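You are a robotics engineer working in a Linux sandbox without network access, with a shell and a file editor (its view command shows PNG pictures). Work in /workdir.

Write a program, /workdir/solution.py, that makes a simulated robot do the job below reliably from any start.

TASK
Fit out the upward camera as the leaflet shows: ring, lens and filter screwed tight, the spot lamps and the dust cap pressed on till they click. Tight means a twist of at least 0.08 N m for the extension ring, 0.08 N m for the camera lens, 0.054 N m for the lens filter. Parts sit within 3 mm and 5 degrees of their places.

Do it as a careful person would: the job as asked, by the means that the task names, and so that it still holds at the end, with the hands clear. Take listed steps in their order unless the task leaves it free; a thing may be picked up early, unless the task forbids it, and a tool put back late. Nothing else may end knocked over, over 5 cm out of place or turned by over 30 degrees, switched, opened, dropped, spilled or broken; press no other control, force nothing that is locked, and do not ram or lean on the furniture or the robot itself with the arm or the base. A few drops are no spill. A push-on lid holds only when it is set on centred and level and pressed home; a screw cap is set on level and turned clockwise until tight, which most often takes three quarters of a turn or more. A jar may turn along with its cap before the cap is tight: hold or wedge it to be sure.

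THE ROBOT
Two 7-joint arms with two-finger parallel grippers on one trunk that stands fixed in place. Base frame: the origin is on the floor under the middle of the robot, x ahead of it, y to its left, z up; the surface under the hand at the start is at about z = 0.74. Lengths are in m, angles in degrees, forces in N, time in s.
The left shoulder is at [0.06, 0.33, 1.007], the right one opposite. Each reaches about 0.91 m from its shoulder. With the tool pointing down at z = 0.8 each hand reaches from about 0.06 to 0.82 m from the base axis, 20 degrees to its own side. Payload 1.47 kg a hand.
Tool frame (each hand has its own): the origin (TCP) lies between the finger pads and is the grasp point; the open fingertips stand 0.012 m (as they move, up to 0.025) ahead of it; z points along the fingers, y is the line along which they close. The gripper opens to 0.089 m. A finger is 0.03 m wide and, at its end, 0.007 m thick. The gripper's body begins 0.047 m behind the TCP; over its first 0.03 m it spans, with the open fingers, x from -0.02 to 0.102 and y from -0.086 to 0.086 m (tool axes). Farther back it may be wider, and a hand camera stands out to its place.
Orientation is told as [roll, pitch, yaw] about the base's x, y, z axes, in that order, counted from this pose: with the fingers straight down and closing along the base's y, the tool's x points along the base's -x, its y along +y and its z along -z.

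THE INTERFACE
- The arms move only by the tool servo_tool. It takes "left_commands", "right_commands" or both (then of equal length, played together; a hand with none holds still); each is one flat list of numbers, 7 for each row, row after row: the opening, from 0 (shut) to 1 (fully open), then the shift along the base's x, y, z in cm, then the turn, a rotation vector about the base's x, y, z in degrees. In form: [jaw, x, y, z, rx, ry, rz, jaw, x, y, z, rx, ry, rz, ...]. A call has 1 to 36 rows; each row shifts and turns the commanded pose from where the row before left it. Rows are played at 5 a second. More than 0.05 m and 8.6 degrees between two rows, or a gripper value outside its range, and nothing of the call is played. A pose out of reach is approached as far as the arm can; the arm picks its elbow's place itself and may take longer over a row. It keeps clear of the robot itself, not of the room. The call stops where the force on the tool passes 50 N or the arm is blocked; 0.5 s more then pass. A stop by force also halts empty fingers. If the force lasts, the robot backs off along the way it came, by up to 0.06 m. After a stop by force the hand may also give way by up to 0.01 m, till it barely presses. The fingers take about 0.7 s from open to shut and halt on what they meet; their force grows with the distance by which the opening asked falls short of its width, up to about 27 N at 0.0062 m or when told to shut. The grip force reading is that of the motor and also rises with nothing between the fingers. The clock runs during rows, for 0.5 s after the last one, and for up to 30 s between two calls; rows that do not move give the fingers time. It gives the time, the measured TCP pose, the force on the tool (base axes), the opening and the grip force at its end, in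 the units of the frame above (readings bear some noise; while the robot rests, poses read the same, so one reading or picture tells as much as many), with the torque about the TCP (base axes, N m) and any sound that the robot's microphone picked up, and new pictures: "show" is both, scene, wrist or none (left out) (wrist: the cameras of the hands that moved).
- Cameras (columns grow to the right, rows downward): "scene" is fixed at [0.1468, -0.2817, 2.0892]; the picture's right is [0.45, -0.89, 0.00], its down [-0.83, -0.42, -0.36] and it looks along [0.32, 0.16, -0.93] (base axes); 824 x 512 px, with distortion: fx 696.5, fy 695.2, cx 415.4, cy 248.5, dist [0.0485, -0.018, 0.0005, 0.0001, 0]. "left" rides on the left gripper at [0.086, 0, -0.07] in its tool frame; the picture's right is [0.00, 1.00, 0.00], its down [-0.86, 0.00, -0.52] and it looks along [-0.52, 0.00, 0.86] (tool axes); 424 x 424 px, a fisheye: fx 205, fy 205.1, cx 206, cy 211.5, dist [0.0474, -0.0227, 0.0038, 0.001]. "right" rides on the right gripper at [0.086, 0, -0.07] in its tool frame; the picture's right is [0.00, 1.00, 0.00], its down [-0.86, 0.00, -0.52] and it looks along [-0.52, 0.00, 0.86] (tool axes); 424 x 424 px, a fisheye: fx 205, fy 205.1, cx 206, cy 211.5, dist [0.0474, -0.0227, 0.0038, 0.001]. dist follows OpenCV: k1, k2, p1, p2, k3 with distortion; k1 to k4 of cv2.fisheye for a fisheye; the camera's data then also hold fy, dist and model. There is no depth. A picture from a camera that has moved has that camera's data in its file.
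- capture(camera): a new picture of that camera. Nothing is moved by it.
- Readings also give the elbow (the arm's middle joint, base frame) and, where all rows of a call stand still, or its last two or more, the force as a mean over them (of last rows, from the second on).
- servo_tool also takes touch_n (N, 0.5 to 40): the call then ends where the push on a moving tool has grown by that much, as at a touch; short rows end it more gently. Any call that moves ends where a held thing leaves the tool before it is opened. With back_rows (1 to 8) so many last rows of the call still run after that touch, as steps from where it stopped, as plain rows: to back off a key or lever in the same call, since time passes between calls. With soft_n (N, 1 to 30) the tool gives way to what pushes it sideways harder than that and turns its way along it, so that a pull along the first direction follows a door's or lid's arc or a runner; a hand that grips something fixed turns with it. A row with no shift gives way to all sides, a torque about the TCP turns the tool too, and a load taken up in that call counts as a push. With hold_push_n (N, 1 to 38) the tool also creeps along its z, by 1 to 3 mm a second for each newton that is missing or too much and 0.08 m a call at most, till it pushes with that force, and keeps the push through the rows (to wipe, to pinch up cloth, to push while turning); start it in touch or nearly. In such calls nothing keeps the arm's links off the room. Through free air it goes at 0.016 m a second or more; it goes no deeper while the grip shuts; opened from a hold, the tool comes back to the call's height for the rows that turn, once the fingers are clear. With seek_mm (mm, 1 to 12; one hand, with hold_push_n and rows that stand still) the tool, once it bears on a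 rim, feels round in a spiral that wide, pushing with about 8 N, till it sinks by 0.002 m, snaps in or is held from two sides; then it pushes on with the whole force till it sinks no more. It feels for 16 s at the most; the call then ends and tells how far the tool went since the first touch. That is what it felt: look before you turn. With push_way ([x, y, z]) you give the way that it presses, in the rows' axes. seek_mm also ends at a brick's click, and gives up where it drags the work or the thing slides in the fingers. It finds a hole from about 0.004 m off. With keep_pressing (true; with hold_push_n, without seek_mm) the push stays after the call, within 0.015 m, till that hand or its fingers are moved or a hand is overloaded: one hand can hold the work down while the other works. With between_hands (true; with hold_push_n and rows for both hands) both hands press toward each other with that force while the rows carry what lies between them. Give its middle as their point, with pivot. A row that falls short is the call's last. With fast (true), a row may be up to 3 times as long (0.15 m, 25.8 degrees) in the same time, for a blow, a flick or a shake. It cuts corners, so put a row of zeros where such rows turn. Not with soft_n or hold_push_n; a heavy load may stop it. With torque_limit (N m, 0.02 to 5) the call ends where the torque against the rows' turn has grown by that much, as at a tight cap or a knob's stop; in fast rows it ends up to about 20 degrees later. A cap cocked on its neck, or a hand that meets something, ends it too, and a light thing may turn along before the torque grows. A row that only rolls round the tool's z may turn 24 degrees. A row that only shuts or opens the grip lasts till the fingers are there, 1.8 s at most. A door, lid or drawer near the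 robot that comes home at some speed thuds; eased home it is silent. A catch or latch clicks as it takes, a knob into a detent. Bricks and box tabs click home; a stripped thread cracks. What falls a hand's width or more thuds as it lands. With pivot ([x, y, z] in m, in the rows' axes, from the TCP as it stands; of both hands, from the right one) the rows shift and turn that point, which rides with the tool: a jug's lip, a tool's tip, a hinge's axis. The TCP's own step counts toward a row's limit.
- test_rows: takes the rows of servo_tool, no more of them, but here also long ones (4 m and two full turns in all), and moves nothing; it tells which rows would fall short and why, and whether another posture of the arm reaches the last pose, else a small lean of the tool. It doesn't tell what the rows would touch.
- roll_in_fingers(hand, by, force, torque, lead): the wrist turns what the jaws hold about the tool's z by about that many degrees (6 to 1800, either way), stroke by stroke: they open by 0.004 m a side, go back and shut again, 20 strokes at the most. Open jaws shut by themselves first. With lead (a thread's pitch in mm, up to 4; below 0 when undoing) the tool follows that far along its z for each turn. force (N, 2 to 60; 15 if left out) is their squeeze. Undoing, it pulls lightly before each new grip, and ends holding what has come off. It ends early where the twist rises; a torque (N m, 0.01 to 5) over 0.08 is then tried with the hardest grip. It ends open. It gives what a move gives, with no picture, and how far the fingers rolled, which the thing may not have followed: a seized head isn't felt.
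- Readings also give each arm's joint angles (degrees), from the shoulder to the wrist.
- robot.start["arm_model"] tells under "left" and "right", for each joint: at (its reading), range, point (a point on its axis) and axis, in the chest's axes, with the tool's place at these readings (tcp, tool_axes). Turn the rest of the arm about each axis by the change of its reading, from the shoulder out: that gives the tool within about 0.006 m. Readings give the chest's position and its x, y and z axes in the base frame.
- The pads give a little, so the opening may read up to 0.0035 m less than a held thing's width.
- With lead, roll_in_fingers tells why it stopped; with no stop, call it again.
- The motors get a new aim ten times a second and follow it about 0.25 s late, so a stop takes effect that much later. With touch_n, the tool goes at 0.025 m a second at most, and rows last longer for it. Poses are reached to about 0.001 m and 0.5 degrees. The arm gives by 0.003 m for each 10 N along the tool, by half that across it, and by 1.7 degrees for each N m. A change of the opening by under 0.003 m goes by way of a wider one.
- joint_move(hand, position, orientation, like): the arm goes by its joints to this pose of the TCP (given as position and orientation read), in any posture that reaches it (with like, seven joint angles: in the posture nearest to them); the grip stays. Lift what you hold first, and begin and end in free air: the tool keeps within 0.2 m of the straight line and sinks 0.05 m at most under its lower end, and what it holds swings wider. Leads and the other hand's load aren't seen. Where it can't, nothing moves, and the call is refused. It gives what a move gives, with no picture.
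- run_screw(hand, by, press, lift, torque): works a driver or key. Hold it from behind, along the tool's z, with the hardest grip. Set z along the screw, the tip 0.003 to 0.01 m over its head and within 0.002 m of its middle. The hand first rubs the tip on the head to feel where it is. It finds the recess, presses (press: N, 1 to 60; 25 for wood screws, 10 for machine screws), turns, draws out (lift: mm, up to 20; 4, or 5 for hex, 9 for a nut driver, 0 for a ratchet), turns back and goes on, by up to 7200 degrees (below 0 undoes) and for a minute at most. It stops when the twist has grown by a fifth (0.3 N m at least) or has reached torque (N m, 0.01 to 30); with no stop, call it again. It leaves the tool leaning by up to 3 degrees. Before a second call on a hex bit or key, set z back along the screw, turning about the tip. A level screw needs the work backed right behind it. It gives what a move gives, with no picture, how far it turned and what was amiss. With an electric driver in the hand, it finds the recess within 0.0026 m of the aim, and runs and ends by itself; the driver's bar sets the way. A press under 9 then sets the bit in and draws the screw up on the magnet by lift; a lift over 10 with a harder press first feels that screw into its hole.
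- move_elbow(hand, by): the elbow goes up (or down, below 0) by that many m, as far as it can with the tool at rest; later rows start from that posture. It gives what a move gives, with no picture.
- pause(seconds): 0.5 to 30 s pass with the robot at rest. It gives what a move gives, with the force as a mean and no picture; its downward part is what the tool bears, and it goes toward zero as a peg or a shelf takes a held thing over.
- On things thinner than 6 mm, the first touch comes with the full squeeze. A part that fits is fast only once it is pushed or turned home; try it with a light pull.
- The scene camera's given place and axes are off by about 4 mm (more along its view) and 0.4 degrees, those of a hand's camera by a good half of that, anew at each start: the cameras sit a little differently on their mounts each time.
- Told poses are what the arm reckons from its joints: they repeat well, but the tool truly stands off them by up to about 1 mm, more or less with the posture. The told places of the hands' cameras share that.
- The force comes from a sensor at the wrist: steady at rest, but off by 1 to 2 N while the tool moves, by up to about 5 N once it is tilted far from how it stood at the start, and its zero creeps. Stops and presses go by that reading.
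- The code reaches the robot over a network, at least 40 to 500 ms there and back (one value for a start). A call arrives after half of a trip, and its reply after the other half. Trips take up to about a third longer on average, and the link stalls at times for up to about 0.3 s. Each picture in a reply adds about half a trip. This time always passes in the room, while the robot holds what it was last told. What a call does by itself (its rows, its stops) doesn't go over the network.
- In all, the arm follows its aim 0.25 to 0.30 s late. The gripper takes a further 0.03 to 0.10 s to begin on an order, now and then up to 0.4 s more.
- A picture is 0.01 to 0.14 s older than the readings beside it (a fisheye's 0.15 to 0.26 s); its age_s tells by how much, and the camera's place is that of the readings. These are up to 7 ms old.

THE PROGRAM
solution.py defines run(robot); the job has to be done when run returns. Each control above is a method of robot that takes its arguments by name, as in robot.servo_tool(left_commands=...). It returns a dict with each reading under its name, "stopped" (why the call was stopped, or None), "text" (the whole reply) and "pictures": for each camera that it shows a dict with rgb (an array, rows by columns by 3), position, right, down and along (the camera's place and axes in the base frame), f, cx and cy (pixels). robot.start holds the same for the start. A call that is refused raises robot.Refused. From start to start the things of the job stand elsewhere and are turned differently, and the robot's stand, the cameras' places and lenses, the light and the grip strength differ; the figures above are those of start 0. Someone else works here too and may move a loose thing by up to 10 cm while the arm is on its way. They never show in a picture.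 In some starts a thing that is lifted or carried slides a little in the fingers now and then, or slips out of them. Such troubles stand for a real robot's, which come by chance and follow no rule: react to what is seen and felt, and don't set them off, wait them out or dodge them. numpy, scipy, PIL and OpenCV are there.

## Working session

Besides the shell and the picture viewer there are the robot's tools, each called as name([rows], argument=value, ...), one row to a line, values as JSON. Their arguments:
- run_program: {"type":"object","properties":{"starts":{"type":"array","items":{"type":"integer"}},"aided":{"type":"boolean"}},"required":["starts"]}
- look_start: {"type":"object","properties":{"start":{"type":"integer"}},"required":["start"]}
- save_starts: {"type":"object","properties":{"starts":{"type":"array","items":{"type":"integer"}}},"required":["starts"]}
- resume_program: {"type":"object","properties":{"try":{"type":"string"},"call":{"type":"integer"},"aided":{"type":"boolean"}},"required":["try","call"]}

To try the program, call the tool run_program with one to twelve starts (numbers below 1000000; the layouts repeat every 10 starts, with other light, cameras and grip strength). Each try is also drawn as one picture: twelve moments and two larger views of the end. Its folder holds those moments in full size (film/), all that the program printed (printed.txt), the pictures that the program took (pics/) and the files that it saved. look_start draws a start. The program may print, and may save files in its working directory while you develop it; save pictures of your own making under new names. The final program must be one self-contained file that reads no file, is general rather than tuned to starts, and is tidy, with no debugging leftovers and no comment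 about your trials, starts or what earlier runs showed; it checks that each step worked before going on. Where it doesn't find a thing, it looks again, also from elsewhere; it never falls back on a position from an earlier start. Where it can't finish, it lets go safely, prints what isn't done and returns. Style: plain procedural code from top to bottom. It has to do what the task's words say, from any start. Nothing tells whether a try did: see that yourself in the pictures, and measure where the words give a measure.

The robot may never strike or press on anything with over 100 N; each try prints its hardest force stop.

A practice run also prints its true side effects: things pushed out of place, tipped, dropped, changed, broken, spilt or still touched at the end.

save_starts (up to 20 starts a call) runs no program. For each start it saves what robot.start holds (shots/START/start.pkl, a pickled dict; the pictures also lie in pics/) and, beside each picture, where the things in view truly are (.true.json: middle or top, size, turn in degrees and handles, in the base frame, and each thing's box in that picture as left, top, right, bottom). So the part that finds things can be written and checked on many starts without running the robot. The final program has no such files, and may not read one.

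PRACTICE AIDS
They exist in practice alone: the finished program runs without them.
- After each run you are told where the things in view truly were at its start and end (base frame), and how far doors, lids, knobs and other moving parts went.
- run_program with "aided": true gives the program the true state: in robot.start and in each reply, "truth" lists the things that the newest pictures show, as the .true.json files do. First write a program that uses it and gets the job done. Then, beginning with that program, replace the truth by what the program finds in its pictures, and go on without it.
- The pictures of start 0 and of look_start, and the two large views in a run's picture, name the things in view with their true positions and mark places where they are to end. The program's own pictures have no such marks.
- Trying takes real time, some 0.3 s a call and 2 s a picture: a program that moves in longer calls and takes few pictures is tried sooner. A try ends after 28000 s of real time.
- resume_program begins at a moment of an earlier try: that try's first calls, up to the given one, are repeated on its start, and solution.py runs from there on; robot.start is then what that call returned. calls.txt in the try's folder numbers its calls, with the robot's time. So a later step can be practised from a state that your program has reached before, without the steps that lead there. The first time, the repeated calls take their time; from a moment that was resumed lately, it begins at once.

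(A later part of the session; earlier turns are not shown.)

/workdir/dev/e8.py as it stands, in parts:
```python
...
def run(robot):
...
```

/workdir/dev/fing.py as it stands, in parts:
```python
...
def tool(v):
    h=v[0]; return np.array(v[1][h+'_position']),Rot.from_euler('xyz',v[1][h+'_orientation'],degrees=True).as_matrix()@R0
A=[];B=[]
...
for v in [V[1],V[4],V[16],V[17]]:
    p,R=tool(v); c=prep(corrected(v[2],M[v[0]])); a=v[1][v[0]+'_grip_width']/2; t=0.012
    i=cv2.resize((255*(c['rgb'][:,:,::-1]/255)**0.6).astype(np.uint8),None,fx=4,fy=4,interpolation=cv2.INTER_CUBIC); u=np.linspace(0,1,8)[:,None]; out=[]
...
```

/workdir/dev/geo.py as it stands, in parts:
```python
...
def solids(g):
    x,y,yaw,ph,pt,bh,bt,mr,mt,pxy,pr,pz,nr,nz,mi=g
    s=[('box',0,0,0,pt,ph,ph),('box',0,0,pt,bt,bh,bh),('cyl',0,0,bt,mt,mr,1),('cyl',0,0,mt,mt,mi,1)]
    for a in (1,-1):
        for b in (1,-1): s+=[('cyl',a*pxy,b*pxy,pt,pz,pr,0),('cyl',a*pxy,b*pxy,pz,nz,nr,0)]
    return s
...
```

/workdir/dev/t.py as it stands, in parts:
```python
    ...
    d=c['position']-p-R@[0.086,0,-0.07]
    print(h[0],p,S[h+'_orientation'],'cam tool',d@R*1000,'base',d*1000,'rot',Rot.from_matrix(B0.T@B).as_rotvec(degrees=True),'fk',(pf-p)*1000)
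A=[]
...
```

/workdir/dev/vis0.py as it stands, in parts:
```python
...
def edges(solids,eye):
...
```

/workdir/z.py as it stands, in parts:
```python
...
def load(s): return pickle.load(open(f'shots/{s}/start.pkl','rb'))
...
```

View /workdir/v/a.png

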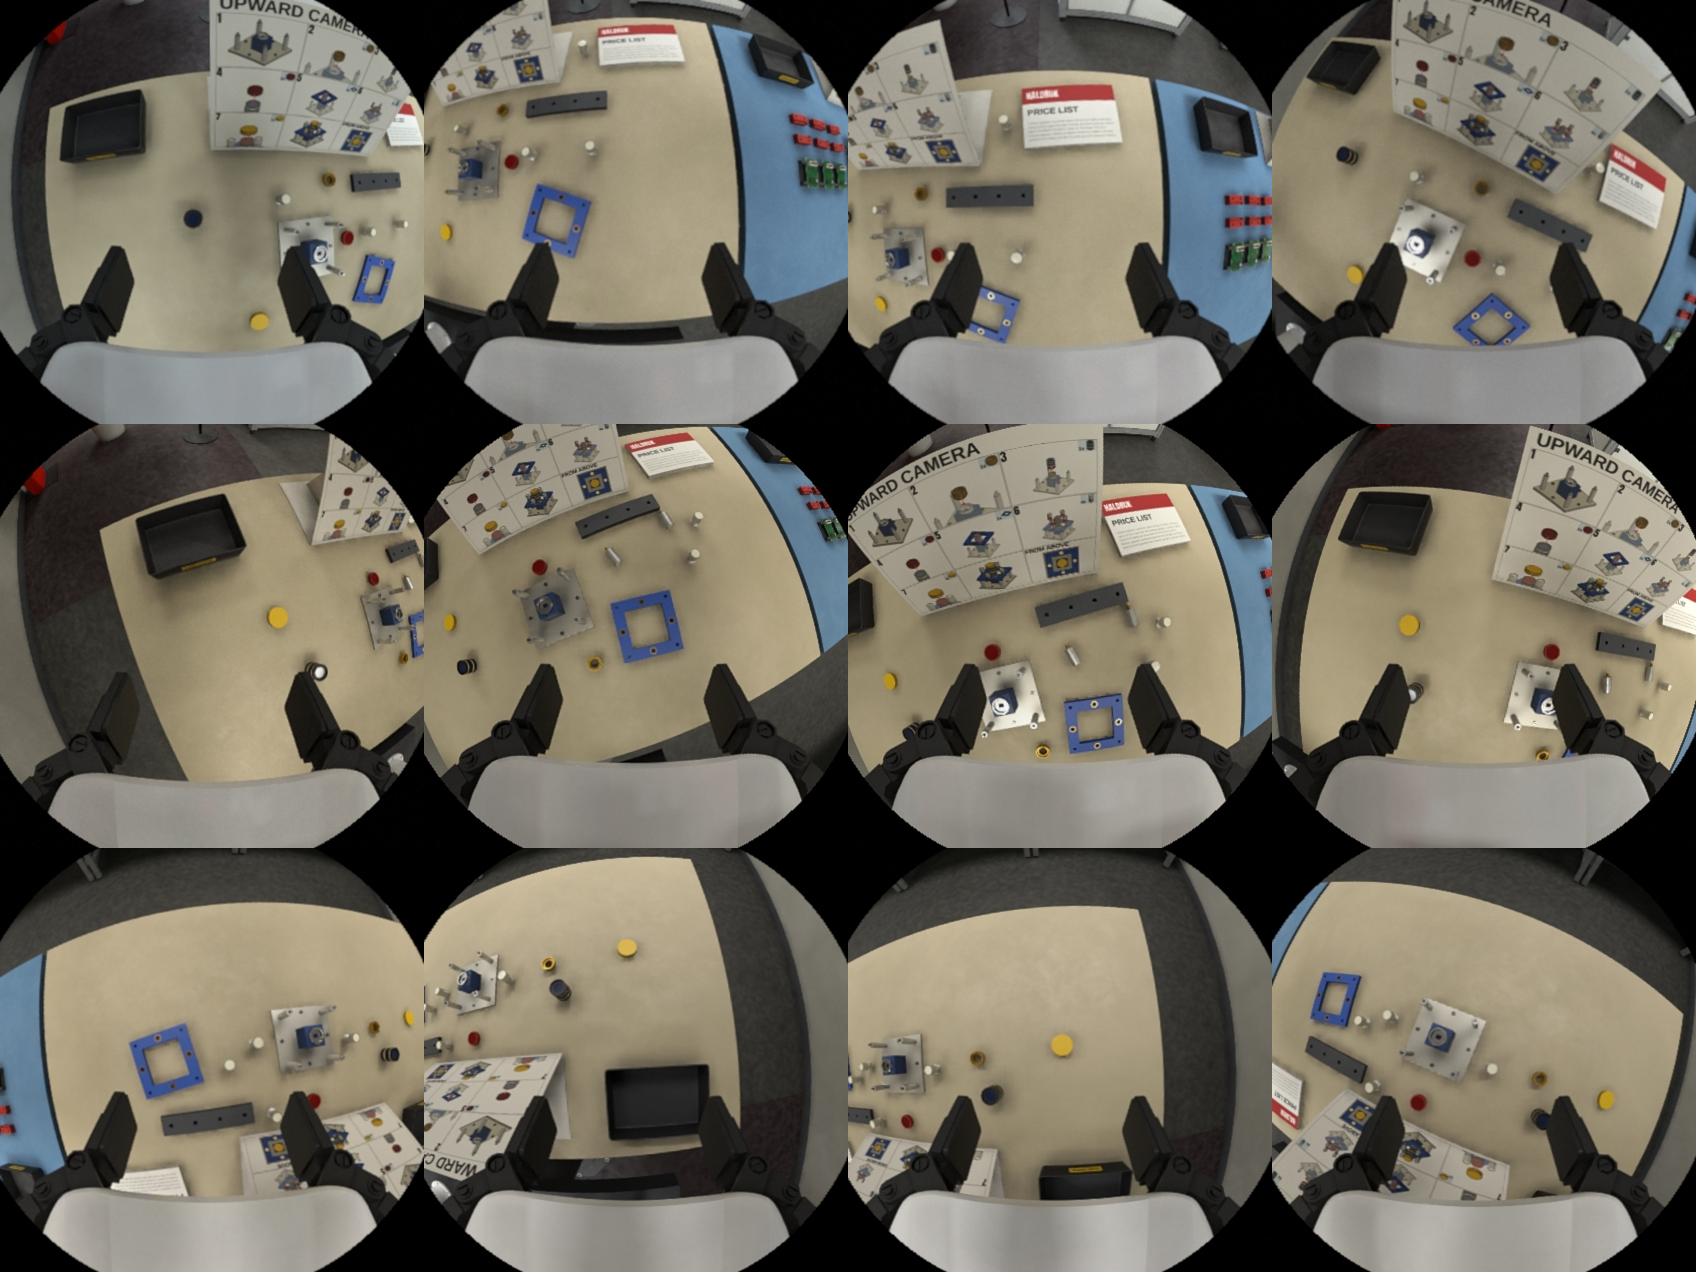

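```bash
mkdir -p /workdir/src && cd /workdir && cat > src/00_shapes.py <<'E'
"""Fits out the upward camera: ring, lens, filter, lamp frame, spot lamps and dust cap.

Lengths are in metres and angles in degrees. A pose is a 4 x 4 matrix. A thing is a dict with its
kind and its pose; its origin lies in the middle of its foot.
"""
import cv2
import numpy as np
from numpy.linalg import inv, norm
from scipy.spatial.transform import Rotation

# ---------------------------------------------------------------- shapes

TABLE = 0.74
UP = np.array([0.0, 0.0, 1.0])
SIDE = {"left": 1, "right": -1}


def box(half_x, half_y, low, high, x=0.0, y=0.0):
    return False, np.array([x, y, (low + high) / 2]), np.array([half_x, half_y, (high - low) / 2])


def cylinder(radius, low, high, x=0.0, y=0.0):
    return (True,) + box(radius, radius, low, high, x, y)[1:]


POSTS = [(0.052, 0.052), (-0.052, 0.052), (-0.052, -0.052), (0.052, -0.052)]
SOCKETS = [(0.052, 0.0), (0.0, 0.052), (-0.052, 0.0), (0.0, -0.052)]
SOLIDS = {
    "base": [box(0.07, 0.07, 0, 0.008), box(0.0217, 0.0217, 0.008, 0.0535),
             cylinder(0.0172, 0.0535, 0.062)]
            + [cylinder(0.007, 0.008, 0.062, *at) for at in POSTS]
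            + [cylinder(0.003, 0.062, 0.07, *at) for at in POSTS],
    "ring": [cylinder(0.016, 0.004, 0.018), cylinder(0.0125, 0, 0.004)],
    "lens": [cylinder(0.018, 0.004, 0.048), cylinder(0.0125, 0, 0.004)],
    "filter": [cylinder(0.01775, 0.003, 0.015), cylinder(0.015, 0, 0.003)],
    "frame": [box(0.012 + abs(y), 0.012 + abs(x), 0, 0.012, x, y) for x, y in SOCKETS],
    "lamp": [cylinder(0.011, 0.011, 0.047), cylinder(0.004, 0, 0.011)],
    "cap": [cylinder(0.02185, 0, 0.013)],
    "holder": [box(0.098, 0.022, 0, 0.0155)],
    "book": [box(0.105, 0.074, 0, 0.016)],
    "tote": [box(0.1, 0.07, 0, 0.055)],
    "leaflet": [box(0.1485, 0.21, -0.003, 0, 0.1485)],
    "stand": [box(0.097, 0.21, 0, 0.004, 0.097)],
}
OUTLINES = dict(SOLIDS, frame=[box(0.064, 0.064, 0, 0.012), box(0.04, 0.04, 0.012, 0.012)]
                + [cylinder(0.0032, 0.012, 0.012, *at) for at in POSTS]
                + [cylinder(0.007, 0.012, 0.012, *at) for at in SOCKETS])

# What is known of the robot and the table; run() fills these in.
readings = {}
mounts = {}
things = []


def shift(x=0.0, y=0.0, z=0.0):
    pose = np.eye(4)
    pose[:3, 3] = x, y, z
    return pose


def turn(axes, angles):
    pose = np.eye(4)
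    pose[:3, :3] = Rotation.from_euler(axes, angles, degrees=True).as_matrix()
    return pose


def nudge(step):
    """The pose of a shift (first three numbers) and a rotation vector in radians (last three)."""
    pose = shift(*step[:3])
    pose[:3, :3] = Rotation.from_rotvec(step[3:]).as_matrix()
    return pose


def apply(pose, points):
    return points @ np.swapaxes(pose[..., :3, :3], -1, -2) + pose[..., None, :3, 3]


def fingertip(width):
    """How far the fingertips stand ahead of the TCP at this opening."""
    return np.interp(width / 0.089, np.linspace(0, 1, 6), [0.0242, 0.025, 0.0245, 0.0224, 0.018, 0.012])


def finger_solids(width):
    """Pad, finger, knuckle and link of both sides, in the tool's frame."""
    tip = fingertip(width)
    parts = [(0.015, 0.007, 0.038, 0), (0.009, 0.013, 0.045, 0.012), (0.013, 0.019, 0.07, 0.039),
             (0.008, 0.035, 0.075, 0.047), (0.008, 0.051, 0.08, 0.057)]
    return [box(half, thick / 2, tip - back, tip - front, 0, side * (width + thick) / 2)
            for half, thick, back, front in parts for side in (1, -1)]


def skin(solids, spacing):
    """Points spread over the surface of solids."""
    points = []
    for is_round, middle, half in solids:
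        steps = [np.linspace(-1, 1, int(2 * size / spacing) + 2) for size in half]
        cube = np.stack(np.meshgrid(*steps), -1).reshape(-1, 3)
        cube = cube[np.abs(cube).max(1) == 1]
        if is_round:
            cube[:, :2] /= np.maximum(norm(cube[:, :2], axis=1, keepdims=True), 1)
        points.append(middle + cube * half)
    return np.vstack(points)


def distance(thing, points):
    """Distance of points from a thing, below zero inside it."""
    local = apply(inv(thing["pose"]), points)
    nearest = np.inf
    for is_round, middle, half in SOLIDS[thing["kind"]]:
        x, y, z = np.moveaxis(np.abs(local - middle), -1, 0)
        gaps = [np.hypot(x, y) - half[0]] if is_round else [x - half[0], y - half[1]]
        gaps = np.array(gaps + [z - half[2]])
        nearest = np.minimum(nearest, norm(np.maximum(gaps, 0), axis=0) + np.minimum(gaps.max(0), 0))
    return nearest


def hidden(thing, eye, points, margin):
    """Which points a thing, grown by a margin, hides from an eye."""
    to_local = inv(thing["pose"])
    local = apply(to_local, points)
    ray = apply(to_local, eye[None]) - local + 1e-12
    result = np.zeros(points.shape[:-1], bool)
    for is_round, middle, half in SOLIDS[thing["kind"]]:
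        start, size = local - middle, half + margin
        one, other = (-size - start) / ray, (size - start) / ray
        enter, leave = np.minimum(one, other).max(-1), np.maximum(one, other).min(-1)
        if is_round:
            a = (ray[..., :2] ** 2).sum(-1)
            b = (start * ray)[..., :2].sum(-1)
            c = (start[..., :2] ** 2).sum(-1) - size[0] ** 2
            root = np.sqrt(np.maximum(b * b - a * c, 0))
            enter, leave = np.maximum(enter, (-b - root) / a), np.minimum(leave, (root - b) / a)
        result |= (leave > np.maximum(enter, 0)) & (enter < 1)
    return result


def outline(kind, eye):
    """Points and tangents along the edges that face an eye, all in the thing's own frame."""
    points, tangents = [], []
    for is_round, middle, half in OUTLINES[kind]:
        sight = eye - middle
        if is_round:
            angle = np.linspace(0, 2 * np.pi, 8 + int(half[0] / 0.0004), endpoint=False)
            outward = np.stack([np.cos(angle), np.sin(angle), 0 * angle], 1)
            rim = outward * half
            spread = np.arccos(min(1, half[0] / norm(sight[:2])))
            angle = np.arctan2(sight[1], sight[0]) + np.array([spread, -spread] * int(spread > 0.7))
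            uprights = np.stack([np.cos(angle), np.sin(angle), 0 * angle], 1) * half
        else:
            faces = np.array([[1, 0, 0], [0, 1, 0], [-1, 0, 0], [0, -1, 0.0]])
            outward = np.repeat(faces, 14, 0)
            rim = (outward + np.cross(UP, outward) * np.tile(np.linspace(-0.88, 0.88, 14), 4)[:, None]) * half
            facing = (faces * (sight - faces * half)).sum(1) > 0
            uprights = ((faces + np.roll(faces, 1, 0)) * half)[facing != np.roll(facing, 1)]
        facing = (outward * (sight - rim)).sum(1) > 0
        for end in (1, -1) if half[2] else (1,):
            seen = facing | (end * sight[2] > half[2])
            points.append(middle + rim[seen] + end * half * UP)
            tangents.append(np.cross(UP, outward[seen]))
        for level in np.linspace(-1, 1, int(half[2] / 0.0015) + 1)[1:-1]:
            points.append(middle + uprights + level * half * UP)
            tangents.append(np.tile(UP, (len(uprights), 1)))
    return np.vstack(points), np.vstack(tangents)


E
cat > src/10_pictures.py <<'E'
# ---------------------------------------------------------------- pictures

def tool_pose(hand):
    orientation = turn("xyz", readings[hand + "_orientation"]) @ turn("y", 180)
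    return shift(*readings[hand + "_position"]) @ orientation


def pixels(view, points):
    """Where points in the camera's frame appear in a fisheye picture."""
    radius = np.hypot(points[..., 0], points[..., 1]) + 1e-12
    angle = np.arctan2(radius, points[..., 2])
    scale = angle * np.polyval([*view["dist"][::-1], 1], angle ** 2) / radius
    return points[..., :2] * scale[..., None] * [view["f"], view["fy"]] + [view["cx"], view["cy"]]


def sample(image, at, method=cv2.INTER_LINEAR):
    return cv2.remap(image, at.astype(np.float32), None, method)


def camera_pose(view):
    return view["tool"] @ mounts[view["hand"]]


def make_view(hand, picture):
    """A hand camera's picture with the tool's pose and a mask of where it shows the room."""
    view = dict(picture, hand=hand, tool=tool_pose(hand))
    view["smooth"] = cv2.GaussianBlur(picture["rgb"].astype(np.float32), (0, 0), 0.6)
    free = np.zeros(picture["rgb"].shape[:2], np.uint8)
    cv2.circle(free, (int(view["cx"]), int(view["cy"])), int(view["f"] * 1.03), 1, -1)
    free[int(view["cy"] + 0.56 * view["f"]):] = 0
    for solid in finger_solids(readings[hand + "_grip_width"]):
        corners = pixels(view, apply(inv(mounts[hand]), skin([solid], 0.01)))
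        cv2.fillConvexPoly(free, cv2.convexHull(np.round(corners).astype(np.int32)), 0)
    view["free"] = cv2.erode(free, np.ones((5, 5), np.uint8), borderValue=0)
    return view


def match_edges(view, thing, others, reach):
    """Pairs a thing's visible edges with those in a picture, up to reach pixels away.

    Gives the points in the thing's frame, the pixels found, the edges' normals and their contrast.
    """
    camera = camera_pose(view)
    to_camera = inv(camera) @ thing["pose"]
    points, tangents = outline(thing["kind"], inv(to_camera)[:3, 3])
    at = pixels(view, apply(to_camera, points))
    normal = (pixels(view, apply(to_camera, points + 1e-4 * tangents)) - at)[:, ::-1] * [-1, 1]
    normal /= norm(normal, axis=1, keepdims=True) + 1e-12
    seen = sample(view["free"], at[None], cv2.INTER_NEAREST)[0] > 0
    for other, margin in [(thing, -0.0003)] + [(other, 0.001) for other in others]:
        seen &= ~hidden(other, camera[:3, 3], apply(thing["pose"], points), margin)
    steps = np.arange(-reach - 1, reach + 1.1, 0.5)
    profile = sample(view["smooth"], at[:, None] + steps[:, None] * normal[:, None], cv2.INTER_CUBIC)
    slope, steps = norm(profile[:, 2:] - profile[:, :-2], axis=2), steps[2:-2]
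    before, here, after = slope[:, :-2], slope[:, 1:-1], slope[:, 2:]
    peaks = here * (here > before) * (here >= after)
    best = np.arange(len(at)), np.argmax(np.sqrt(peaks) * np.exp(-0.5 * (steps / reach) ** 2), 1)
    offset = steps[best[1]] + 0.25 * (before - after)[best] / np.minimum((before + after - 2 * here)[best], -1e-3)
    found = at + np.clip(offset, -reach, reach)[:, None] * normal
    return points[seen], found[seen], normal[seen], peaks[best][seen]


def fit(thing, views, slack, frame=None, reach=6, free_mount=False):
    """Moves a thing onto its edges in the views and gives the share of its edges that agree.

    slack tells how far it is likely to be off along and about the axes of frame (by default the
    room's axes, at the thing). With free_mount the camera's place on the hand is fitted as well.
    """
    first, hand = thing["pose"], views[0]["hand"]
    frame = shift(*first[:3, 3]) if frame is None else frame
    others = [other for other in things if other is not thing]
    first_mount = mounts[hand]
    scale = np.r_[slack[:3], np.radians(slack[3:]), ([0.002] * 3 + [0.004] * 3) * free_mount]

    def put(state):
        thing["pose"] = frame @ nudge((state * scale)[:6]) @ inv(frame) @ first
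        if free_mount:
            mounts[hand] = first_mount @ nudge((state * scale)[6:])

    def misses(state):
        put(state)
        return np.hstack([
            ((pixels(view, apply(inv(camera_pose(view)) @ thing["pose"], points)) - found) * normal).sum(1)
            for view, (points, found, normal, _) in zip(views, matches)])

    state, unit = np.zeros(len(scale)), np.eye(len(scale))
    for width in np.round(np.geomspace(reach, 2, 6)).tolist() + [2, 2]:
        matches = [match_edges(view, thing, others, width) for view in views]
        contrast = np.hstack([match[3] for match in matches])
        miss = misses(state)
        slopes = np.stack([misses(state + 0.001 * axis) - miss for axis in unit], 1) / 0.001
        step = 0 * state
        for _ in range(5):
            weight = 2 * np.minimum(contrast / 15, 1) ** 2 / (1 + ((miss + slopes @ step) * 4 / width) ** 2)
            step = -np.linalg.solve(slopes.T * weight @ slopes + unit, slopes.T * weight @ miss + state)
        state = state + step
        put(state)
    return np.sum((np.abs(misses(state)) < 0.9) & (contrast > 5)) / max(len(contrast), 15)


E
cat > src/20_finding.py <<'E'
# ---------------------------------------------------------------- finding things

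CELL = 0.0025
GRID = np.stack(np.meshgrid(np.arange(0.15, 1.2, CELL), np.arange(-1.0, 1.0, CELL), [TABLE], indexing="ij"), -1)[:, :, 0]
ON_TABLE = [0.005, 0.005, 0.0005, 0.1, 0.1, 5]
LYING = turn("y", 90)

# How things may rest and look: kind, pose on the table, turns to try, and coloured patches.
LOOKS = [
    ("leaflet", shift(z=0.005) @ turn("y", -60), range(0, 360, 4),
     [("pale", box(0.015, 0.21, 0.005 + 1.732 * x, 0.005 + 1.732 * x, x)) for x in (0.015, 0.075, 0.133)]),
    ("base", shift(), range(0, 90, 5), [("navy", box(0.0217, 0.0217, 0.035, 0.035)), ("metal", box(0.07, 0.07, 0.008, 0.008))]),
    ("tote", shift(), range(0, 180, 5), [("black", box(0.1, 0.07, 0.047, 0.047))]),
    ("book", shift(), range(0, 360, 5), [("white", box(0.105, 0.054, 0.015, 0.015, 0, -0.02)), ("red", box(0.105, 0.02, 0.015, 0.015, 0, 0.054))]),
    ("holder", shift(), range(0, 180, 3), [("grey", box(0.098, 0.022, 0.015, 0.015))]),
    ("frame", shift(), range(0, 90, 5), [("blue", *SOLIDS["frame"])]),
    ("cap", shift(), [0], [("yellow", cylinder(0.022, 0.012, 0.012))]),
    ("filter", shift(), [0], [("red", cylinder(0.018, 0.012, 0.012))]),
    ("ring", shift(), [0], [("brass", cylinder(0.016, 0.015, 0.015))]),
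    ("lens", shift(), [0], [("black", cylinder(0.018, 0.047, 0.047))]),
    ("lens", shift(-0.024, 0, 0.018) @ LYING, range(0, 360, 10), [("black", box(0.022, 0.018, 0.015, 0.015, 0.002))]),
    ("lamp", shift(), [0], [("white", cylinder(0.0105, 0.047, 0.047))]),
    ("lamp", shift(-0.029, 0, 0.011) @ LYING, range(0, 360, 10),
     [("metal", box(0.018, 0.01, 0.012, 0.012)), ("brass", box(0.005, 0.004, 0.012, 0.012, -0.024))]),
]


def colours(view):
    """Sorts a picture's pixels by their colour next to that of the table."""
    image = np.log(view["smooth"] + 7)
    spots = pixels(view, apply(inv(camera_pose(view)), GRID[60:280:4, ::4]))
    table = sample(image, spots)[sample(view["free"], spots, cv2.INTER_NEAREST) > 0]
    table = table[(table[:, 1] > 4.3) & (table[:, 0] - table[:, 2] > 0.1)]
    for width in (0.1, 0.05):
        tint = table[:, 2] - table[:, 0]
        table = table[np.abs(tint - np.median(tint)) < width]
    red, light, blue = np.moveaxis(image - np.median(table, 0), -1, 0)
    green, blue = light - red, blue - red
    neutral = (blue > 0.07) & (blue < 0.4)
    return {"table": (np.abs(blue) < 0.08) & (np.abs(green) < 0.05) & (light > -0.7),
            "pale": neutral & (light > -0.25), "metal": neutral & (light > -0.55),
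            "white": (blue > 0.04) & (blue < 0.4) & (light > 0.17),
            "grey": neutral & (light < -0.45) & (light > -1.05),
            "black": (light < -0.9) & (green > -0.2) & (blue > -0.2),
            "blue": (blue > 0.7) & (light > -0.85), "navy": (blue > 0.55) & (light < -0.5),
            "yellow": (blue < -0.6) & (light > -0.2) & (green > -0.4), "red": green < -0.6,
            "brass": (blue < -0.22) & (green > -0.45)}


def plan_view(views, height):
    """For each colour, the share of the views that show it at each cell of a level over the table."""
    points = GRID + height * UP
    votes, voters = 0, 0
    for view in views:
        camera = camera_pose(view)
        at = pixels(view, apply(inv(camera), points))
        seen = sample(view["free"], at, cv2.INTER_NEAREST).astype(np.float32)
        for thing in things:
            if thing["kind"] == "leaflet":
                seen *= ~hidden(thing, camera[:3, 3], points, 0.004)
        seen *= ((camera[2, 3] - TABLE - height) / norm(points - camera[:3, 3], axis=-1)) ** 2
        votes = votes + np.array([sample(mask.astype(np.float32), at) * seen for mask in view["colours"].values()])
        voters = voters + seen
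    return dict(zip(views[0]["colours"], votes / np.maximum(voters, 0.8)))


def stencil(solids, yaw):
    """A filter that gives a map's mean inside some solids less its mean just around them."""
    cells = int(max(norm(middle[:2]) + norm(half[:2]) for _, middle, half in solids) / CELL) + 6
    steps = np.arange(-cells, cells + 1) * CELL
    points = np.stack(np.meshgrid(steps, steps, indexing="ij"), -1) @ turn("z", yaw)[:2, :2]
    gap = np.min([norm(points - middle[:2], axis=-1) - half[0] if is_round else (np.abs(points - middle[:2]) - half[:2]).max(-1)
                  for is_round, middle, half in solids], 0)
    inside, around = gap < 0, (gap > 0.004) & (gap < 0.012)
    return (inside / inside.sum() - around / around.sum()).astype(np.float32)


E
cat > dev/off.py <<'E'
import glob,pickle,time,sys
for f in sorted(glob.glob('/workdir/src/*.py')): exec(compile(open(f).read(),f,'exec'))
np.set_printoptions(precision=4,suppress=True,linewidth=170)
def told_mount(h,c):
    T=np.eye(4); T[:3]=np.c_[c['right'],c['down'],c['along'],c['position']]; T[:3,:3]=Rotation.from_matrix(T[:3,:3]).as_matrix(); return inv(tool_pose(h))@T
def load_survey(s):
    V=pickle.load(open(f'/workdir/runs/010_start{s}/survey.pkl','rb')); T={}; views=[]; things.clear()
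    for v in V:
        for t in v[3]: T[(t['name'],tuple(np.round(t['centre'][:2],2)))]=t
        if v[0]=='scene': continue
        readings.update(v[1]); mounts[v[0]]=told_mount(v[0],v[2]); views.append(make_view(v[0],v[2]))
    return views,list(T.values())
def draw(view,ths,sc=3,gamma=0.75):
    i=cv2.resize((255*(view['rgb'][:,:,::-1]/255)**gamma).astype(np.uint8),None,fx=sc,fy=sc,interpolation=cv2.INTER_CUBIC)
    for t in ths:
        P,f,n,c=match_edges(view,t,[o for o in ths if o is not t],2); a=pixels(view,apply(inv(camera_pose(view))@t['pose'],P))
        for x,y,k in zip(a,f,c): cv2.circle(i,tuple(np.round((x+.5)*sc-.5).astype(int).tolist()),1,(0,255,0) if norm(x-y)<.9 and k>5 else (0,0,255),-1)
    return i
E
cat > dev/t1.py <<'E'
exec(open('dev/off.py').read())
ims=[]
for s in (20,21,25):
    views,T=load_survey(s)
    t=[t for t in T if t['name']=='leaflet'][0]
    th=dict(kind='leaflet',pose=shift(*t['centre'][:2],TABLE)@turn('z',t['yaw']+90)@shift(-0.0965,0,0.005)@turn('y',-60)); p0=th['pose']
    q=fit(th,views,[.01,.01,.01,3,3,3],reach=8); d=inv(p0)@th['pose']; print(q,(th['pose']-p0)[:3,3],Rotation.from_matrix(d[:3,:3]).as_rotvec(degrees=True))
    for v in views: v['colours']=colours(v)
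    t0=time.time(); A=plan_view(views,0.012); B=plan_view(views,0.047); print(time.time()-t0)
    im=lambda *k: (255*np.dstack(k)).astype(np.uint8)[::-1,::-1][:,140:660]
    ims.append(np.hstack([draw(views[1],[th],1)[:420],im(A['blue'],A['metal'],A['brass']),im(B['black'],B['white'],B['navy'])]))
cv2.imwrite('v/a.png',np.vstack(ims))
E
python3 dev/t1.py
```

```text
0.6376811594202898 [0.0027 0.0028 0.0005] [ 0.3904 -0.0798 -0.5306]
0.43067169189453125
0.6331658291457286 [0.0008 0.0011 0.0064] [ 0.2559  0.0347 -0.1002]
0.38630008697509766
0.7370892018779343 [-0.0018  0.0022 -0.0016] [0.552  0.1202 0.1379]
0.4097721576690674
```

View /workdir/v/a.png

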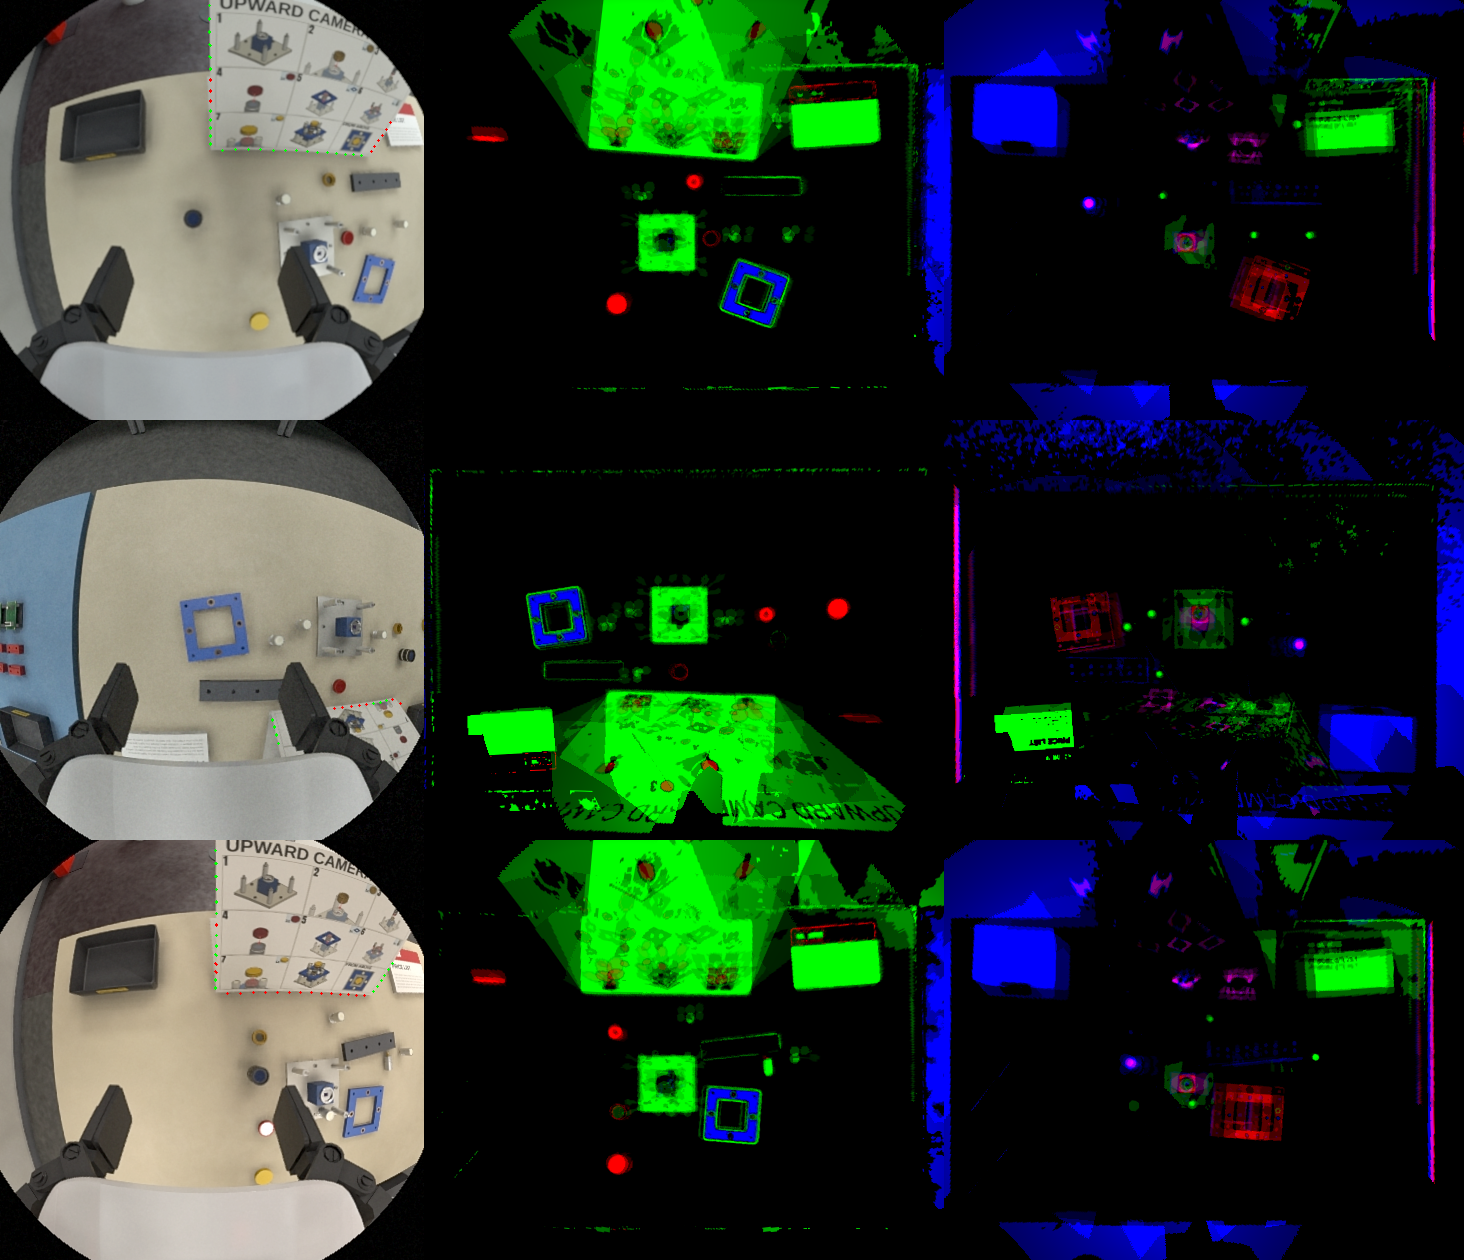

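```bash
cd /workdir && cat >> src/20_finding.py <<'E'
def middle_of(thing):
    return apply(thing["pose"], SOLIDS[thing["kind"]][0][1][None] * UP)[0]


def support(x, y):
    """The height of the table at a place, or of a flat thing that lies there."""
    column = np.array([[x, y, TABLE + z] for z in np.arange(0, 0.0175, 0.0005)])
    inside = np.any([distance(thing, column) <= 0 for thing in things] + [column[:, 2] == TABLE], 0)
    return column[inside, 2].max()


def candidates(kind, views, levels, on_table):
    """Things of one kind that the views may show, each with a score from its colour and edges."""
    result = []
    for _, rest, yaws, patches in (look for look in LOOKS if look[0] == kind):
        best, best_yaw = np.zeros(on_table.shape), np.zeros(on_table.shape)
        for yaw in yaws:
            score = 0
            for colour, *solids in patches:
                height = solids[0][1][2]
                if height not in levels:
                    levels[height] = plan_view(views, height)
                score = score + cv2.filter2D(levels[height][colour], -1, stencil(solids, yaw)) * on_table / len(patches)
            best_yaw[score > best] = yaw
            best = np.maximum(best, score)
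        for _ in range(10 if kind == "lamp" else 4):
            cell = np.unravel_index(best.argmax(), best.shape)
            if best[cell] < 0.15:
                break
            x, y, _ = GRID[cell]
            pose = shift(x, y, support(x, y)) @ turn("z", best_yaw[cell]) @ rest
            thing = {"kind": kind, "pose": pose, "fixed": False}
            thing["colour"] = best[cell]
            thing["score"] = best[cell] + fit(thing, views, [0.005, 0.005, 0.003, 0.1, 0.1, 5], reach=4)
            if abs(thing["pose"][2, 3] - pose[2, 3]) < 0.003:
                thing["pose"][2, 3] = pose[2, 3]
            result.append(thing)
            best[norm(GRID - GRID[cell], axis=-1) < 0.02] = 0
    return sorted(result, key=lambda thing: -thing["score"])


def find_things(views):
    """Replaces all that is known of loose things by what the views show."""
    things[:] = [thing for thing in things if thing["fixed"]]
    for view in views:
        view["colours"] = colours(view)
    bare = (plan_view(views, 0)["table"] > 0.3).astype(np.uint8)
    contours, _ = cv2.findContours(cv2.erode(bare, np.ones((7, 7), np.uint8)), cv2.RETR_EXTERNAL, cv2.CHAIN_APPROX_SIMPLE)
    on_table = cv2.fillConvexPoly(0 * bare, cv2.convexHull(max(contours, key=cv2.contourArea)), 1)
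    levels = {}
    for kind in dict.fromkeys(look[0] for look in LOOKS):
        for thing in candidates(kind, views, levels, on_table):
            body = apply(thing["pose"], skin(SOLIDS[kind][:1], 0.005))
            wanted = sum(other["kind"] == kind for other in things) < (4 if kind == "lamp" else 1)
            clear = all(distance(other, body).min() > -0.003 for other in things)
            if wanted and thing["score"] > 0.9 and clear:
                things.append(thing)
            elif clear: REJ.append(thing)
        if kind == "leaflet":
            levels.clear()


E
cat > dev/t2.py <<'E'
exec(open('dev/off.py').read())
N={'leaflet':'leaflet','tote':'black antistatic tote','book':'price list book','holder':'lamp holder','frame':'lamp frame','cap':'dust cap','filter':'lens filter','ring':'extension ring','lens':'camera lens','lamp':'spot lamp'}
def err(t,T):
    c=[u for u in T if u['name']==N.get(t['kind'])]; m=middle_of(t)
    if t['kind']=='leaflet': m=apply(t['pose'],np.array([[0.193,0,0]]))[0]
    if t['kind']=='lamp': m=apply(t['pose'],np.array([[0,0,0.0235]]))[0]
    return min([norm(m[:2]-u['centre'][:2])*1000 for u in c]+[999])
for s in sys.argv[1:]:
    views,T=load_survey(s); REJ=[]; t0=time.time(); find_things(views)
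    f=lambda t:'%s%s %.2f+%.2f e%.0f'%(t['kind'],'~' if t['pose'][2,2]<.3 else '',t['colour'],t['score']-t['colour'],err(t,T))
    print(s,'%.0fs'%(time.time()-t0),'; '.join(map(f,things))); print('     REJ','; '.join(f(t) for t in REJ if t['score']>0.7))
E
(python3 dev/t2.py 20 21 22 23 24 25 > v/o1.txt 2>&1 & python3 dev/t2.py 26 27 28 29 31 16 > v/o2.txt 2>&1; wait); cat v/o1.txt v/o2.txt
```

```text
20 17s base 0.60+0.58 e999; tote 0.68+0.62 e13; book 0.71+0.57 e6; holder 0.93+0.73 e6; frame 0.73+0.63 e3; cap 0.84+0.66 e1; filter 0.77+0.57 e4; ring 0.80+0.49 e4; lens 0.78+0.72 e2; lamp 0.58+0.55 e3; lamp 0.51+0.50 e4; lamp 0.54+0.45 e8; lamp 0.45+0.49 e2
     REJ cap 0.21+0.67 e1; cap 0.18+0.68 e2; cap 0.17+0.66 e1; filter 0.50+0.30 e530; lens 0.48+0.25 e574; lamp 0.23+0.52 e58
21 17s base 0.57+0.61 e999; tote 0.63+0.59 e3; book 0.65+0.69 e3; holder 0.90+0.64 e1; frame 0.73+0.68 e3; cap 0.86+0.79 e4; filter 0.79+0.58 e3; ring 0.82+0.67 e3; lens 0.67+0.64 e3; lamp 0.63+0.61 e3; lamp 0.62+0.59 e1; lamp 0.63+0.55 e1; lamp 0.55+0.60 e401
     REJ cap 0.18+0.81 e4; cap 0.17+0.79 e4; cap 0.16+0.79 e3; filter 0.56+0.44 e461; filter 0.64+0.25 e505; ring 0.40+0.38 e404; lens 0.70+0.34 e655; lamp 0.54+0.61 e389; lamp 0.52+0.60 e333; lamp 0.45+0.62 e280; lamp 0.48+0.56 e2; lamp 0.44+0.59 e247; lamp~ 0.35+0.56 e290; lamp~ 0.30+0.43 e286; lamp~ 0.30+0.41 e225
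22 17s base 0.56+0.65 e999; tote 0.71+0.59 e12; book 0.64+0.69 e999; holder 0.84+0.74 e4; frame 0.69+0.64 e5; cap 0.83+0.73 e4; filter 0.76+0.68 e3; ring 0.79+0.62 e4; lens 0.75+0.71 e4; lamp 0.54+0.61 e3; lamp 0.41+0.55 e4; lamp 0.41+0.50 e6
     REJ holder 0.65+0.42 e30; holder 0.57+0.30 e43; cap 0.18+0.74 e4; cap 0.16+0.73 e4; filter 0.52+0.37 e665; lens 0.43+0.51 e369; lamp 0.29+0.57 e5; lamp 0.30+0.47 e178; lamp~ 0.33+0.44 e362; lamp 0.24+0.52 e217; lamp 0.27+0.47 e294; lamp 0.28+0.44 e285
23 18s base 0.57+0.63 e999; tote 0.68+0.53 e10; book 0.70+0.75 e999; holder 0.91+0.85 e4; frame 0.68+0.64 e4; cap 0.85+0.76 e5; filter 0.76+0.62 e5; ring 0.74+0.71 e5; lens 0.51+0.72 e6; lamp 0.70+0.60 e3; lamp 0.61+0.65 e3; lamp~ 0.51+0.67 e4; lamp~ 0.53+0.57 e11
     REJ base 0.32+0.41 e999; book 0.56+0.75 e999; cap 0.19+0.77 e5; filter 0.65+0.36 e566; filter 0.57+0.18 e501; ring 0.44+0.37 e424; lens 0.41+0.52 e427; lens 0.43+0.29 e348; lamp 0.46+0.55 e217; lamp 0.37+0.55 e137; lamp~ 0.34+0.54 e181; lamp 0.37+0.37 e266; lamp 0.40+0.33 e332; lamp~ 0.38+0.33 e317
24 17s base 0.56+0.65 e999; tote 0.55+0.69 e999; book 0.73+0.80 e4; holder 0.86+0.72 e3; frame 0.74+0.61 e2; cap 0.78+0.77 e2; filter 0.69+0.69 e3; ring 0.71+0.61 e4; lens 0.72+0.65 e4; lamp 0.48+0.52 e3; lamp 0.32+0.59 e5; lamp 0.31+0.60 e6
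     REJ book 0.55+0.80 e4; cap 0.16+0.76 e2; lens 0.37+0.54 e330; lamp 0.38+0.46 e4; lamp~ 0.30+0.52 e246
25 17s base 0.55+0.67 e999; tote 0.71+0.59 e13; book 0.72+0.79 e2; holder 0.91+0.82 e2; frame 0.78+0.72 e1; cap 0.81+0.85 e2; filter 0.48+0.67 e3; ring 0.78+0.69 e3; lens 0.65+0.71 e3; lamp 0.51+0.76 e1; lamp 0.59+0.62 e2; lamp~ 0.52+0.56 e7
     REJ tote 0.53+0.55 e12; book 0.56+0.79 e2; cap 0.17+0.85 e2; cap 0.17+0.85 e2; cap 0.15+0.85 e2; lens 0.47+0.24 e462; lamp 0.33+0.56 e3; lamp~ 0.39+0.42 e317; lamp~ 0.30+0.43 e536; lamp 0.31+0.41 e182
26 18s base 0.56+0.65 e999; tote 0.70+0.61 e14; book 0.75+0.81 e3; holder 0.91+0.79 e2; frame 0.75+0.71 e2; cap 0.81+0.77 e1; filter 0.74+0.76 e3; ring 0.80+0.61 e3; lens 0.79+0.74 e3; lamp~ 0.65+0.65 e2; lamp 0.64+0.58 e3; lamp 0.45+0.61 e4; lamp 0.48+0.52 e3
     REJ base 0.31+0.40 e999; book 0.58+0.80 e3; cap 0.17+0.78 e0; cap 0.18+0.76 e1; filter 0.49+0.27 e700; lamp 0.31+0.46 e157; lamp~ 0.36+0.38 e359
27 17s base 0.59+0.70 e999; tote 0.71+0.64 e14; book 0.72+0.66 e4; holder 0.93+0.76 e3; frame 0.71+0.74 e3; cap 0.89+0.92 e3; filter 0.83+0.69 e3; ring 0.87+0.72 e3; lens 0.82+0.77 e3; lamp 0.66+0.57 e3; lamp 0.55+0.65 e3; lamp 0.62+0.57 e3; lamp 0.55+0.60 e3
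     REJ base 0.30+0.43 e999; book 0.56+0.56 e5; cap 0.20+0.92 e3; cap 0.18+0.93 e3; cap 0.17+0.93 e3; lens 0.47+0.26 e431; lamp 0.31+0.51 e164; lamp 0.56+0.18 e326; lamp~ 0.31+0.39 e489
28 17s base 0.56+0.56 e999; tote 0.66+0.57 e999; book 0.70+0.66 e4; holder 0.89+0.71 e4; frame 0.71+0.60 e3; cap 0.83+0.81 e3; filter 0.66+0.64 e4; ring 0.83+0.59 e4; lens 0.74+0.72 e4; lamp 0.62+0.50 e4; lamp 0.53+0.54 e4; lamp 0.53+0.52 e4
     REJ book 0.54+0.65 e4; cap 0.19+0.81 e3; cap 0.17+0.81 e3; cap 0.15+0.81 e3; filter 0.67+0.30 e575; filter 0.62+0.35 e490; filter 0.49+0.23 e513; ring 0.54+0.30 e180; ring 0.40+0.38 e174; lens 0.45+0.31 e478; lamp 0.30+0.53 e5; lamp 0.23+0.60 e307; lamp~ 0.31+0.51 e309; lamp~ 0.30+0.44 e359
29 18s base 0.56+0.69 e999; tote 0.64+0.68 e11; book 0.70+0.77 e3; holder 0.93+0.83 e2; frame 0.73+0.79 e1; cap 0.85+0.86 e2; filter 0.74+0.78 e2; ring 0.80+0.64 e1; lens 0.70+0.83 e1; lamp 0.64+0.50 e2; lamp 0.51+0.57 e1; lamp 0.48+0.58 e2; lamp 0.50+0.56 e3
     REJ tote 0.53+0.64 e12; book 0.54+0.77 e3; cap 0.19+0.87 e2; cap 0.19+0.86 e2; cap 0.17+0.86 e2; ring 0.52+0.30 e143; lens 0.40+0.33 e459; lamp~ 0.30+0.48 e176; lamp 0.21+0.52 e113; lamp 0.30+0.40 e87
31 17s base 0.59+0.60 e999; tote 0.87+0.42 e3; book 0.55+0.59 e2; holder 0.92+0.62 e2; frame 0.68+0.66 e2; cap 0.77+0.77 e5; filter 0.79+0.71 e3; ring 0.87+0.57 e4; lens 0.63+0.76 e4; lamp 0.62+0.54 e3; lamp 0.61+0.54 e0; lamp 0.58+0.57 e1; lamp 0.45+0.65 e3
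     REJ base 0.32+0.39 e999; cap 0.18+0.76 e5; cap 0.16+0.77 e5; filter 0.27+1.00 e577; filter 0.51+0.38 e466; lens 0.56+0.27 e372; lens 0.45+0.33 e362; lamp 0.45+0.53 e348; lamp 0.32+0.52 e245; lamp 0.41+0.39 e417; lamp 0.28+0.52 e379; lamp 0.44+0.34 e395; lamp~ 0.31+0.48 e276; lamp~ 0.29+0.43 e231
16 17s base 0.59+0.64 e999; tote 0.67+0.49 e7; book 0.74+0.70 e999; holder 0.91+0.74 e2; frame 0.71+0.67 e1; cap 0.84+0.60 e1; filter 0.81+0.69 e1; ring 0.82+0.63 e1; lens 0.77+0.72 e1; lamp 0.68+0.69 e2; lamp~ 0.64+0.60 e4; lamp 0.53+0.63 e2; lamp 0.43+0.56 e1
     REJ book 0.60+0.69 e999; cap 0.19+0.62 e2; cap 0.18+0.61 e1; filter 0.47+0.28 e707; ring 0.53+0.25 e177; lamp~ 0.30+0.52 e206; lamp~ 0.28+0.54 e68; lamp 0.25+0.46 e242
```

```bash
cd /workdir && python3 - <<'E'
import re
s=open('src/20_finding.py').read()
s=s.replace('''[("pale", box(0.015, 0.21, 0.005 + 1.732 * x, 0.005 + 1.732 * x, x)) for x in (0.015, 0.075, 0.133)]),''','''[("pale", box(0.03, 0.21, 0.008, 0.008, 0.03)), ("table", box(0.008, 0.21, 0.008, 0.008, -0.008))]),''')
s=s.replace('''range(0, 360, 4),''','''range(0, 360, 3),''')
s=s.replace('''("white", box(0.105''','''("pale", box(0.105''')
s=s.replace('''(light > 0.17),''','''(light - backdrop > 0.2) & (light > -0.2),''')
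s=s.replace('''    neutral = (blue''','''    backdrop = cv2.morphologyEx(cv2.medianBlur(light, 5), cv2.MORPH_OPEN, np.ones((19, 19)))
    neutral = (blue''')
s=s.replace("cylinder(0.0105, 0.047","cylinder(0.009, 0.047")
open('src/20_finding.py','w').write(s)
E
sed -i "s/if t\['score'\]>0.7/if t['score']>0.8 and (err(t,T)>15 or t['kind'] in 'lamp leaflet')/" dev/t2.py
(python3 dev/t2.py 20 21 22 23 24 25 > v/o1.txt 2>&1 & python3 dev/t2.py 26 27 28 29 31 16 > v/o2.txt 2>&1; wait); cat v/o1.txt v/o2.txt | sed -E 's/; base.*; lens [^;]*//'
```

```text
20 18s leaflet 0.33+0.66 e3; lamp 0.83+0.51 e7; lamp 0.79+0.49 e4; lamp 0.70+0.55 e3; lamp 0.77+0.48 e2
     REJ leaflet 0.31+0.58 e11; filter 0.50+0.30 e530
21 18s leaflet 0.36+0.59 e4; lamp 0.91+0.59 e1; lamp 0.88+0.61 e3; lamp 0.90+0.56 e2; lamp 0.75+0.69 e280
     REJ leaflet 0.35+0.46 e59; filter 0.56+0.41 e461; filter 0.64+0.28 e506; lens 0.70+0.44 e655; lamp 0.86+0.55 e1; lamp 0.67+0.62 e324; lamp 0.67+0.60 e338; lamp 0.60+0.56 e302; lamp 0.66+0.34 e189; lamp~ 0.31+0.58 e409; lamp~ 0.44+0.44 e376; lamp~ 0.32+0.52 e219; lamp 0.59+0.25 e164
22 19s leaflet 0.31+0.96 e4; lamp 0.77+0.61 e3; lamp 0.80+0.55 e4; lamp 0.73+0.57 e5; lamp 0.75+0.50 e6
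     REJ leaflet 0.29+0.74 e11; leaflet 0.29+0.53 e58; holder 0.65+0.42 e30; holder 0.57+0.30 e43; filter 0.52+0.37 e665; lamp 0.46+0.50 e146; lamp~ 0.32+0.64 e216; lamp~ 0.32+0.50 e318
23 19s leaflet 0.35+0.67 e1; lamp 0.65+0.65 e3; lamp 0.62+0.60 e3; lamp 0.66+0.53 e189; lamp~ 0.51+0.67 e4
     REJ leaflet 0.33+0.65 e10; leaflet 0.33+0.50 e41; leaflet 0.33+0.48 e26; book 0.58+0.82 e999; filter 0.65+0.36 e566; filter 0.50+0.32 e563; ring 0.44+0.37 e424; lamp~ 0.53+0.57 e11; lamp 0.64+0.38 e223; lamp~ 0.35+0.64 e229; lamp 0.33+0.59 e221; lamp 0.39+0.52 e253; lamp 0.38+0.51 e248; lamp~ 0.30+0.55 e373; lamp 0.46+0.39 e181
24 19s leaflet 0.29+0.86 e4; lamp 0.76+0.52 e3; lamp 0.73+0.48 e4; lamp 0.62+0.59 e5; lamp 0.58+0.57 e7
     REJ leaflet 0.27+0.67 e8; lamp~ 0.34+0.62 e252; lamp~ 0.33+0.47 e213
25 18s leaflet 0.36+0.76 e3; lamp 0.72+0.77 e1; lamp 0.79+0.62 e2; lamp 0.83+0.55 e2; lamp~ 0.52+0.56 e7
     REJ leaflet 0.34+0.59 e14; lamp~ 0.33+0.56 e277; lamp~ 0.39+0.43 e319; lamp~ 0.31+0.51 e178; lamp 0.38+0.43 e75
26 18s leaflet 0.36+0.70 e3; lamp 0.90+0.58 e3; lamp 0.87+0.62 e4; lamp~ 0.65+0.65 e2; lamp 0.74+0.52 e3
     REJ leaflet 0.34+0.53 e13; lens~ 0.59+0.34 e560
27 18s leaflet 0.33+0.80 e3; lamp 0.89+0.65 e3; lamp 0.89+0.60 e3; lamp 0.84+0.57 e3; lamp 0.78+0.57 e3
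     REJ leaflet 0.32+0.64 e14; lens~ 0.58+0.43 e562; lamp 0.45+0.45 e253; lamp~ 0.34+0.47 e482
28 19s leaflet 0.33+0.68 e3; lamp 0.89+0.52 e4; lamp 0.87+0.53 e5; lamp 0.89+0.49 e4; lamp 0.70+0.55 e4
     REJ tote 0.54+0.60 e999; filter 0.67+0.30 e575; filter 0.62+0.35 e490; ring 0.54+0.30 e180; lamp 0.35+0.56 e303; lamp 0.40+0.46 e320; lamp~ 0.34+0.49 e308; lamp~ 0.31+0.50 e160
29 19s leaflet 0.33+0.73 e2; lamp 0.87+0.57 e1; lamp 0.86+0.55 e3; lamp 0.87+0.51 e2; lamp 0.76+0.58 e2
     REJ ring 0.52+0.30 e143; lamp~ 0.40+0.54 e358; lamp~ 0.32+0.50 e197
31 18s leaflet 0.38+0.65 e3; lamp 0.82+0.66 e3; lamp 0.84+0.54 e3; lamp 0.82+0.54 e0; lamp 0.76+0.57 e1
     REJ leaflet 0.38+0.50 e16; filter 0.27+1.00 e577; filter 0.49+0.42 e463; lens 0.65+0.35 e601; lens 0.61+0.36 e365; lamp 0.47+0.49 e344; lamp 0.47+0.50 e70; lamp 0.49+0.47 e259; lamp 0.47+0.47 e324; lamp~ 0.37+0.53 e373; lamp 0.50+0.39 e417; lamp~ 0.36+0.44 e279
16 19s leaflet 0.34+0.63 e11; lamp 0.85+0.63 e2; lamp 0.72+0.70 e2; lamp 0.77+0.55 e1; lamp~ 0.64+0.60 e4
     REJ leaflet 0.36+0.59 e1; leaflet 0.35+0.53 e12; book 0.59+0.70 e999; lamp 0.38+0.55 e167; lamp~ 0.30+0.53 e206
```

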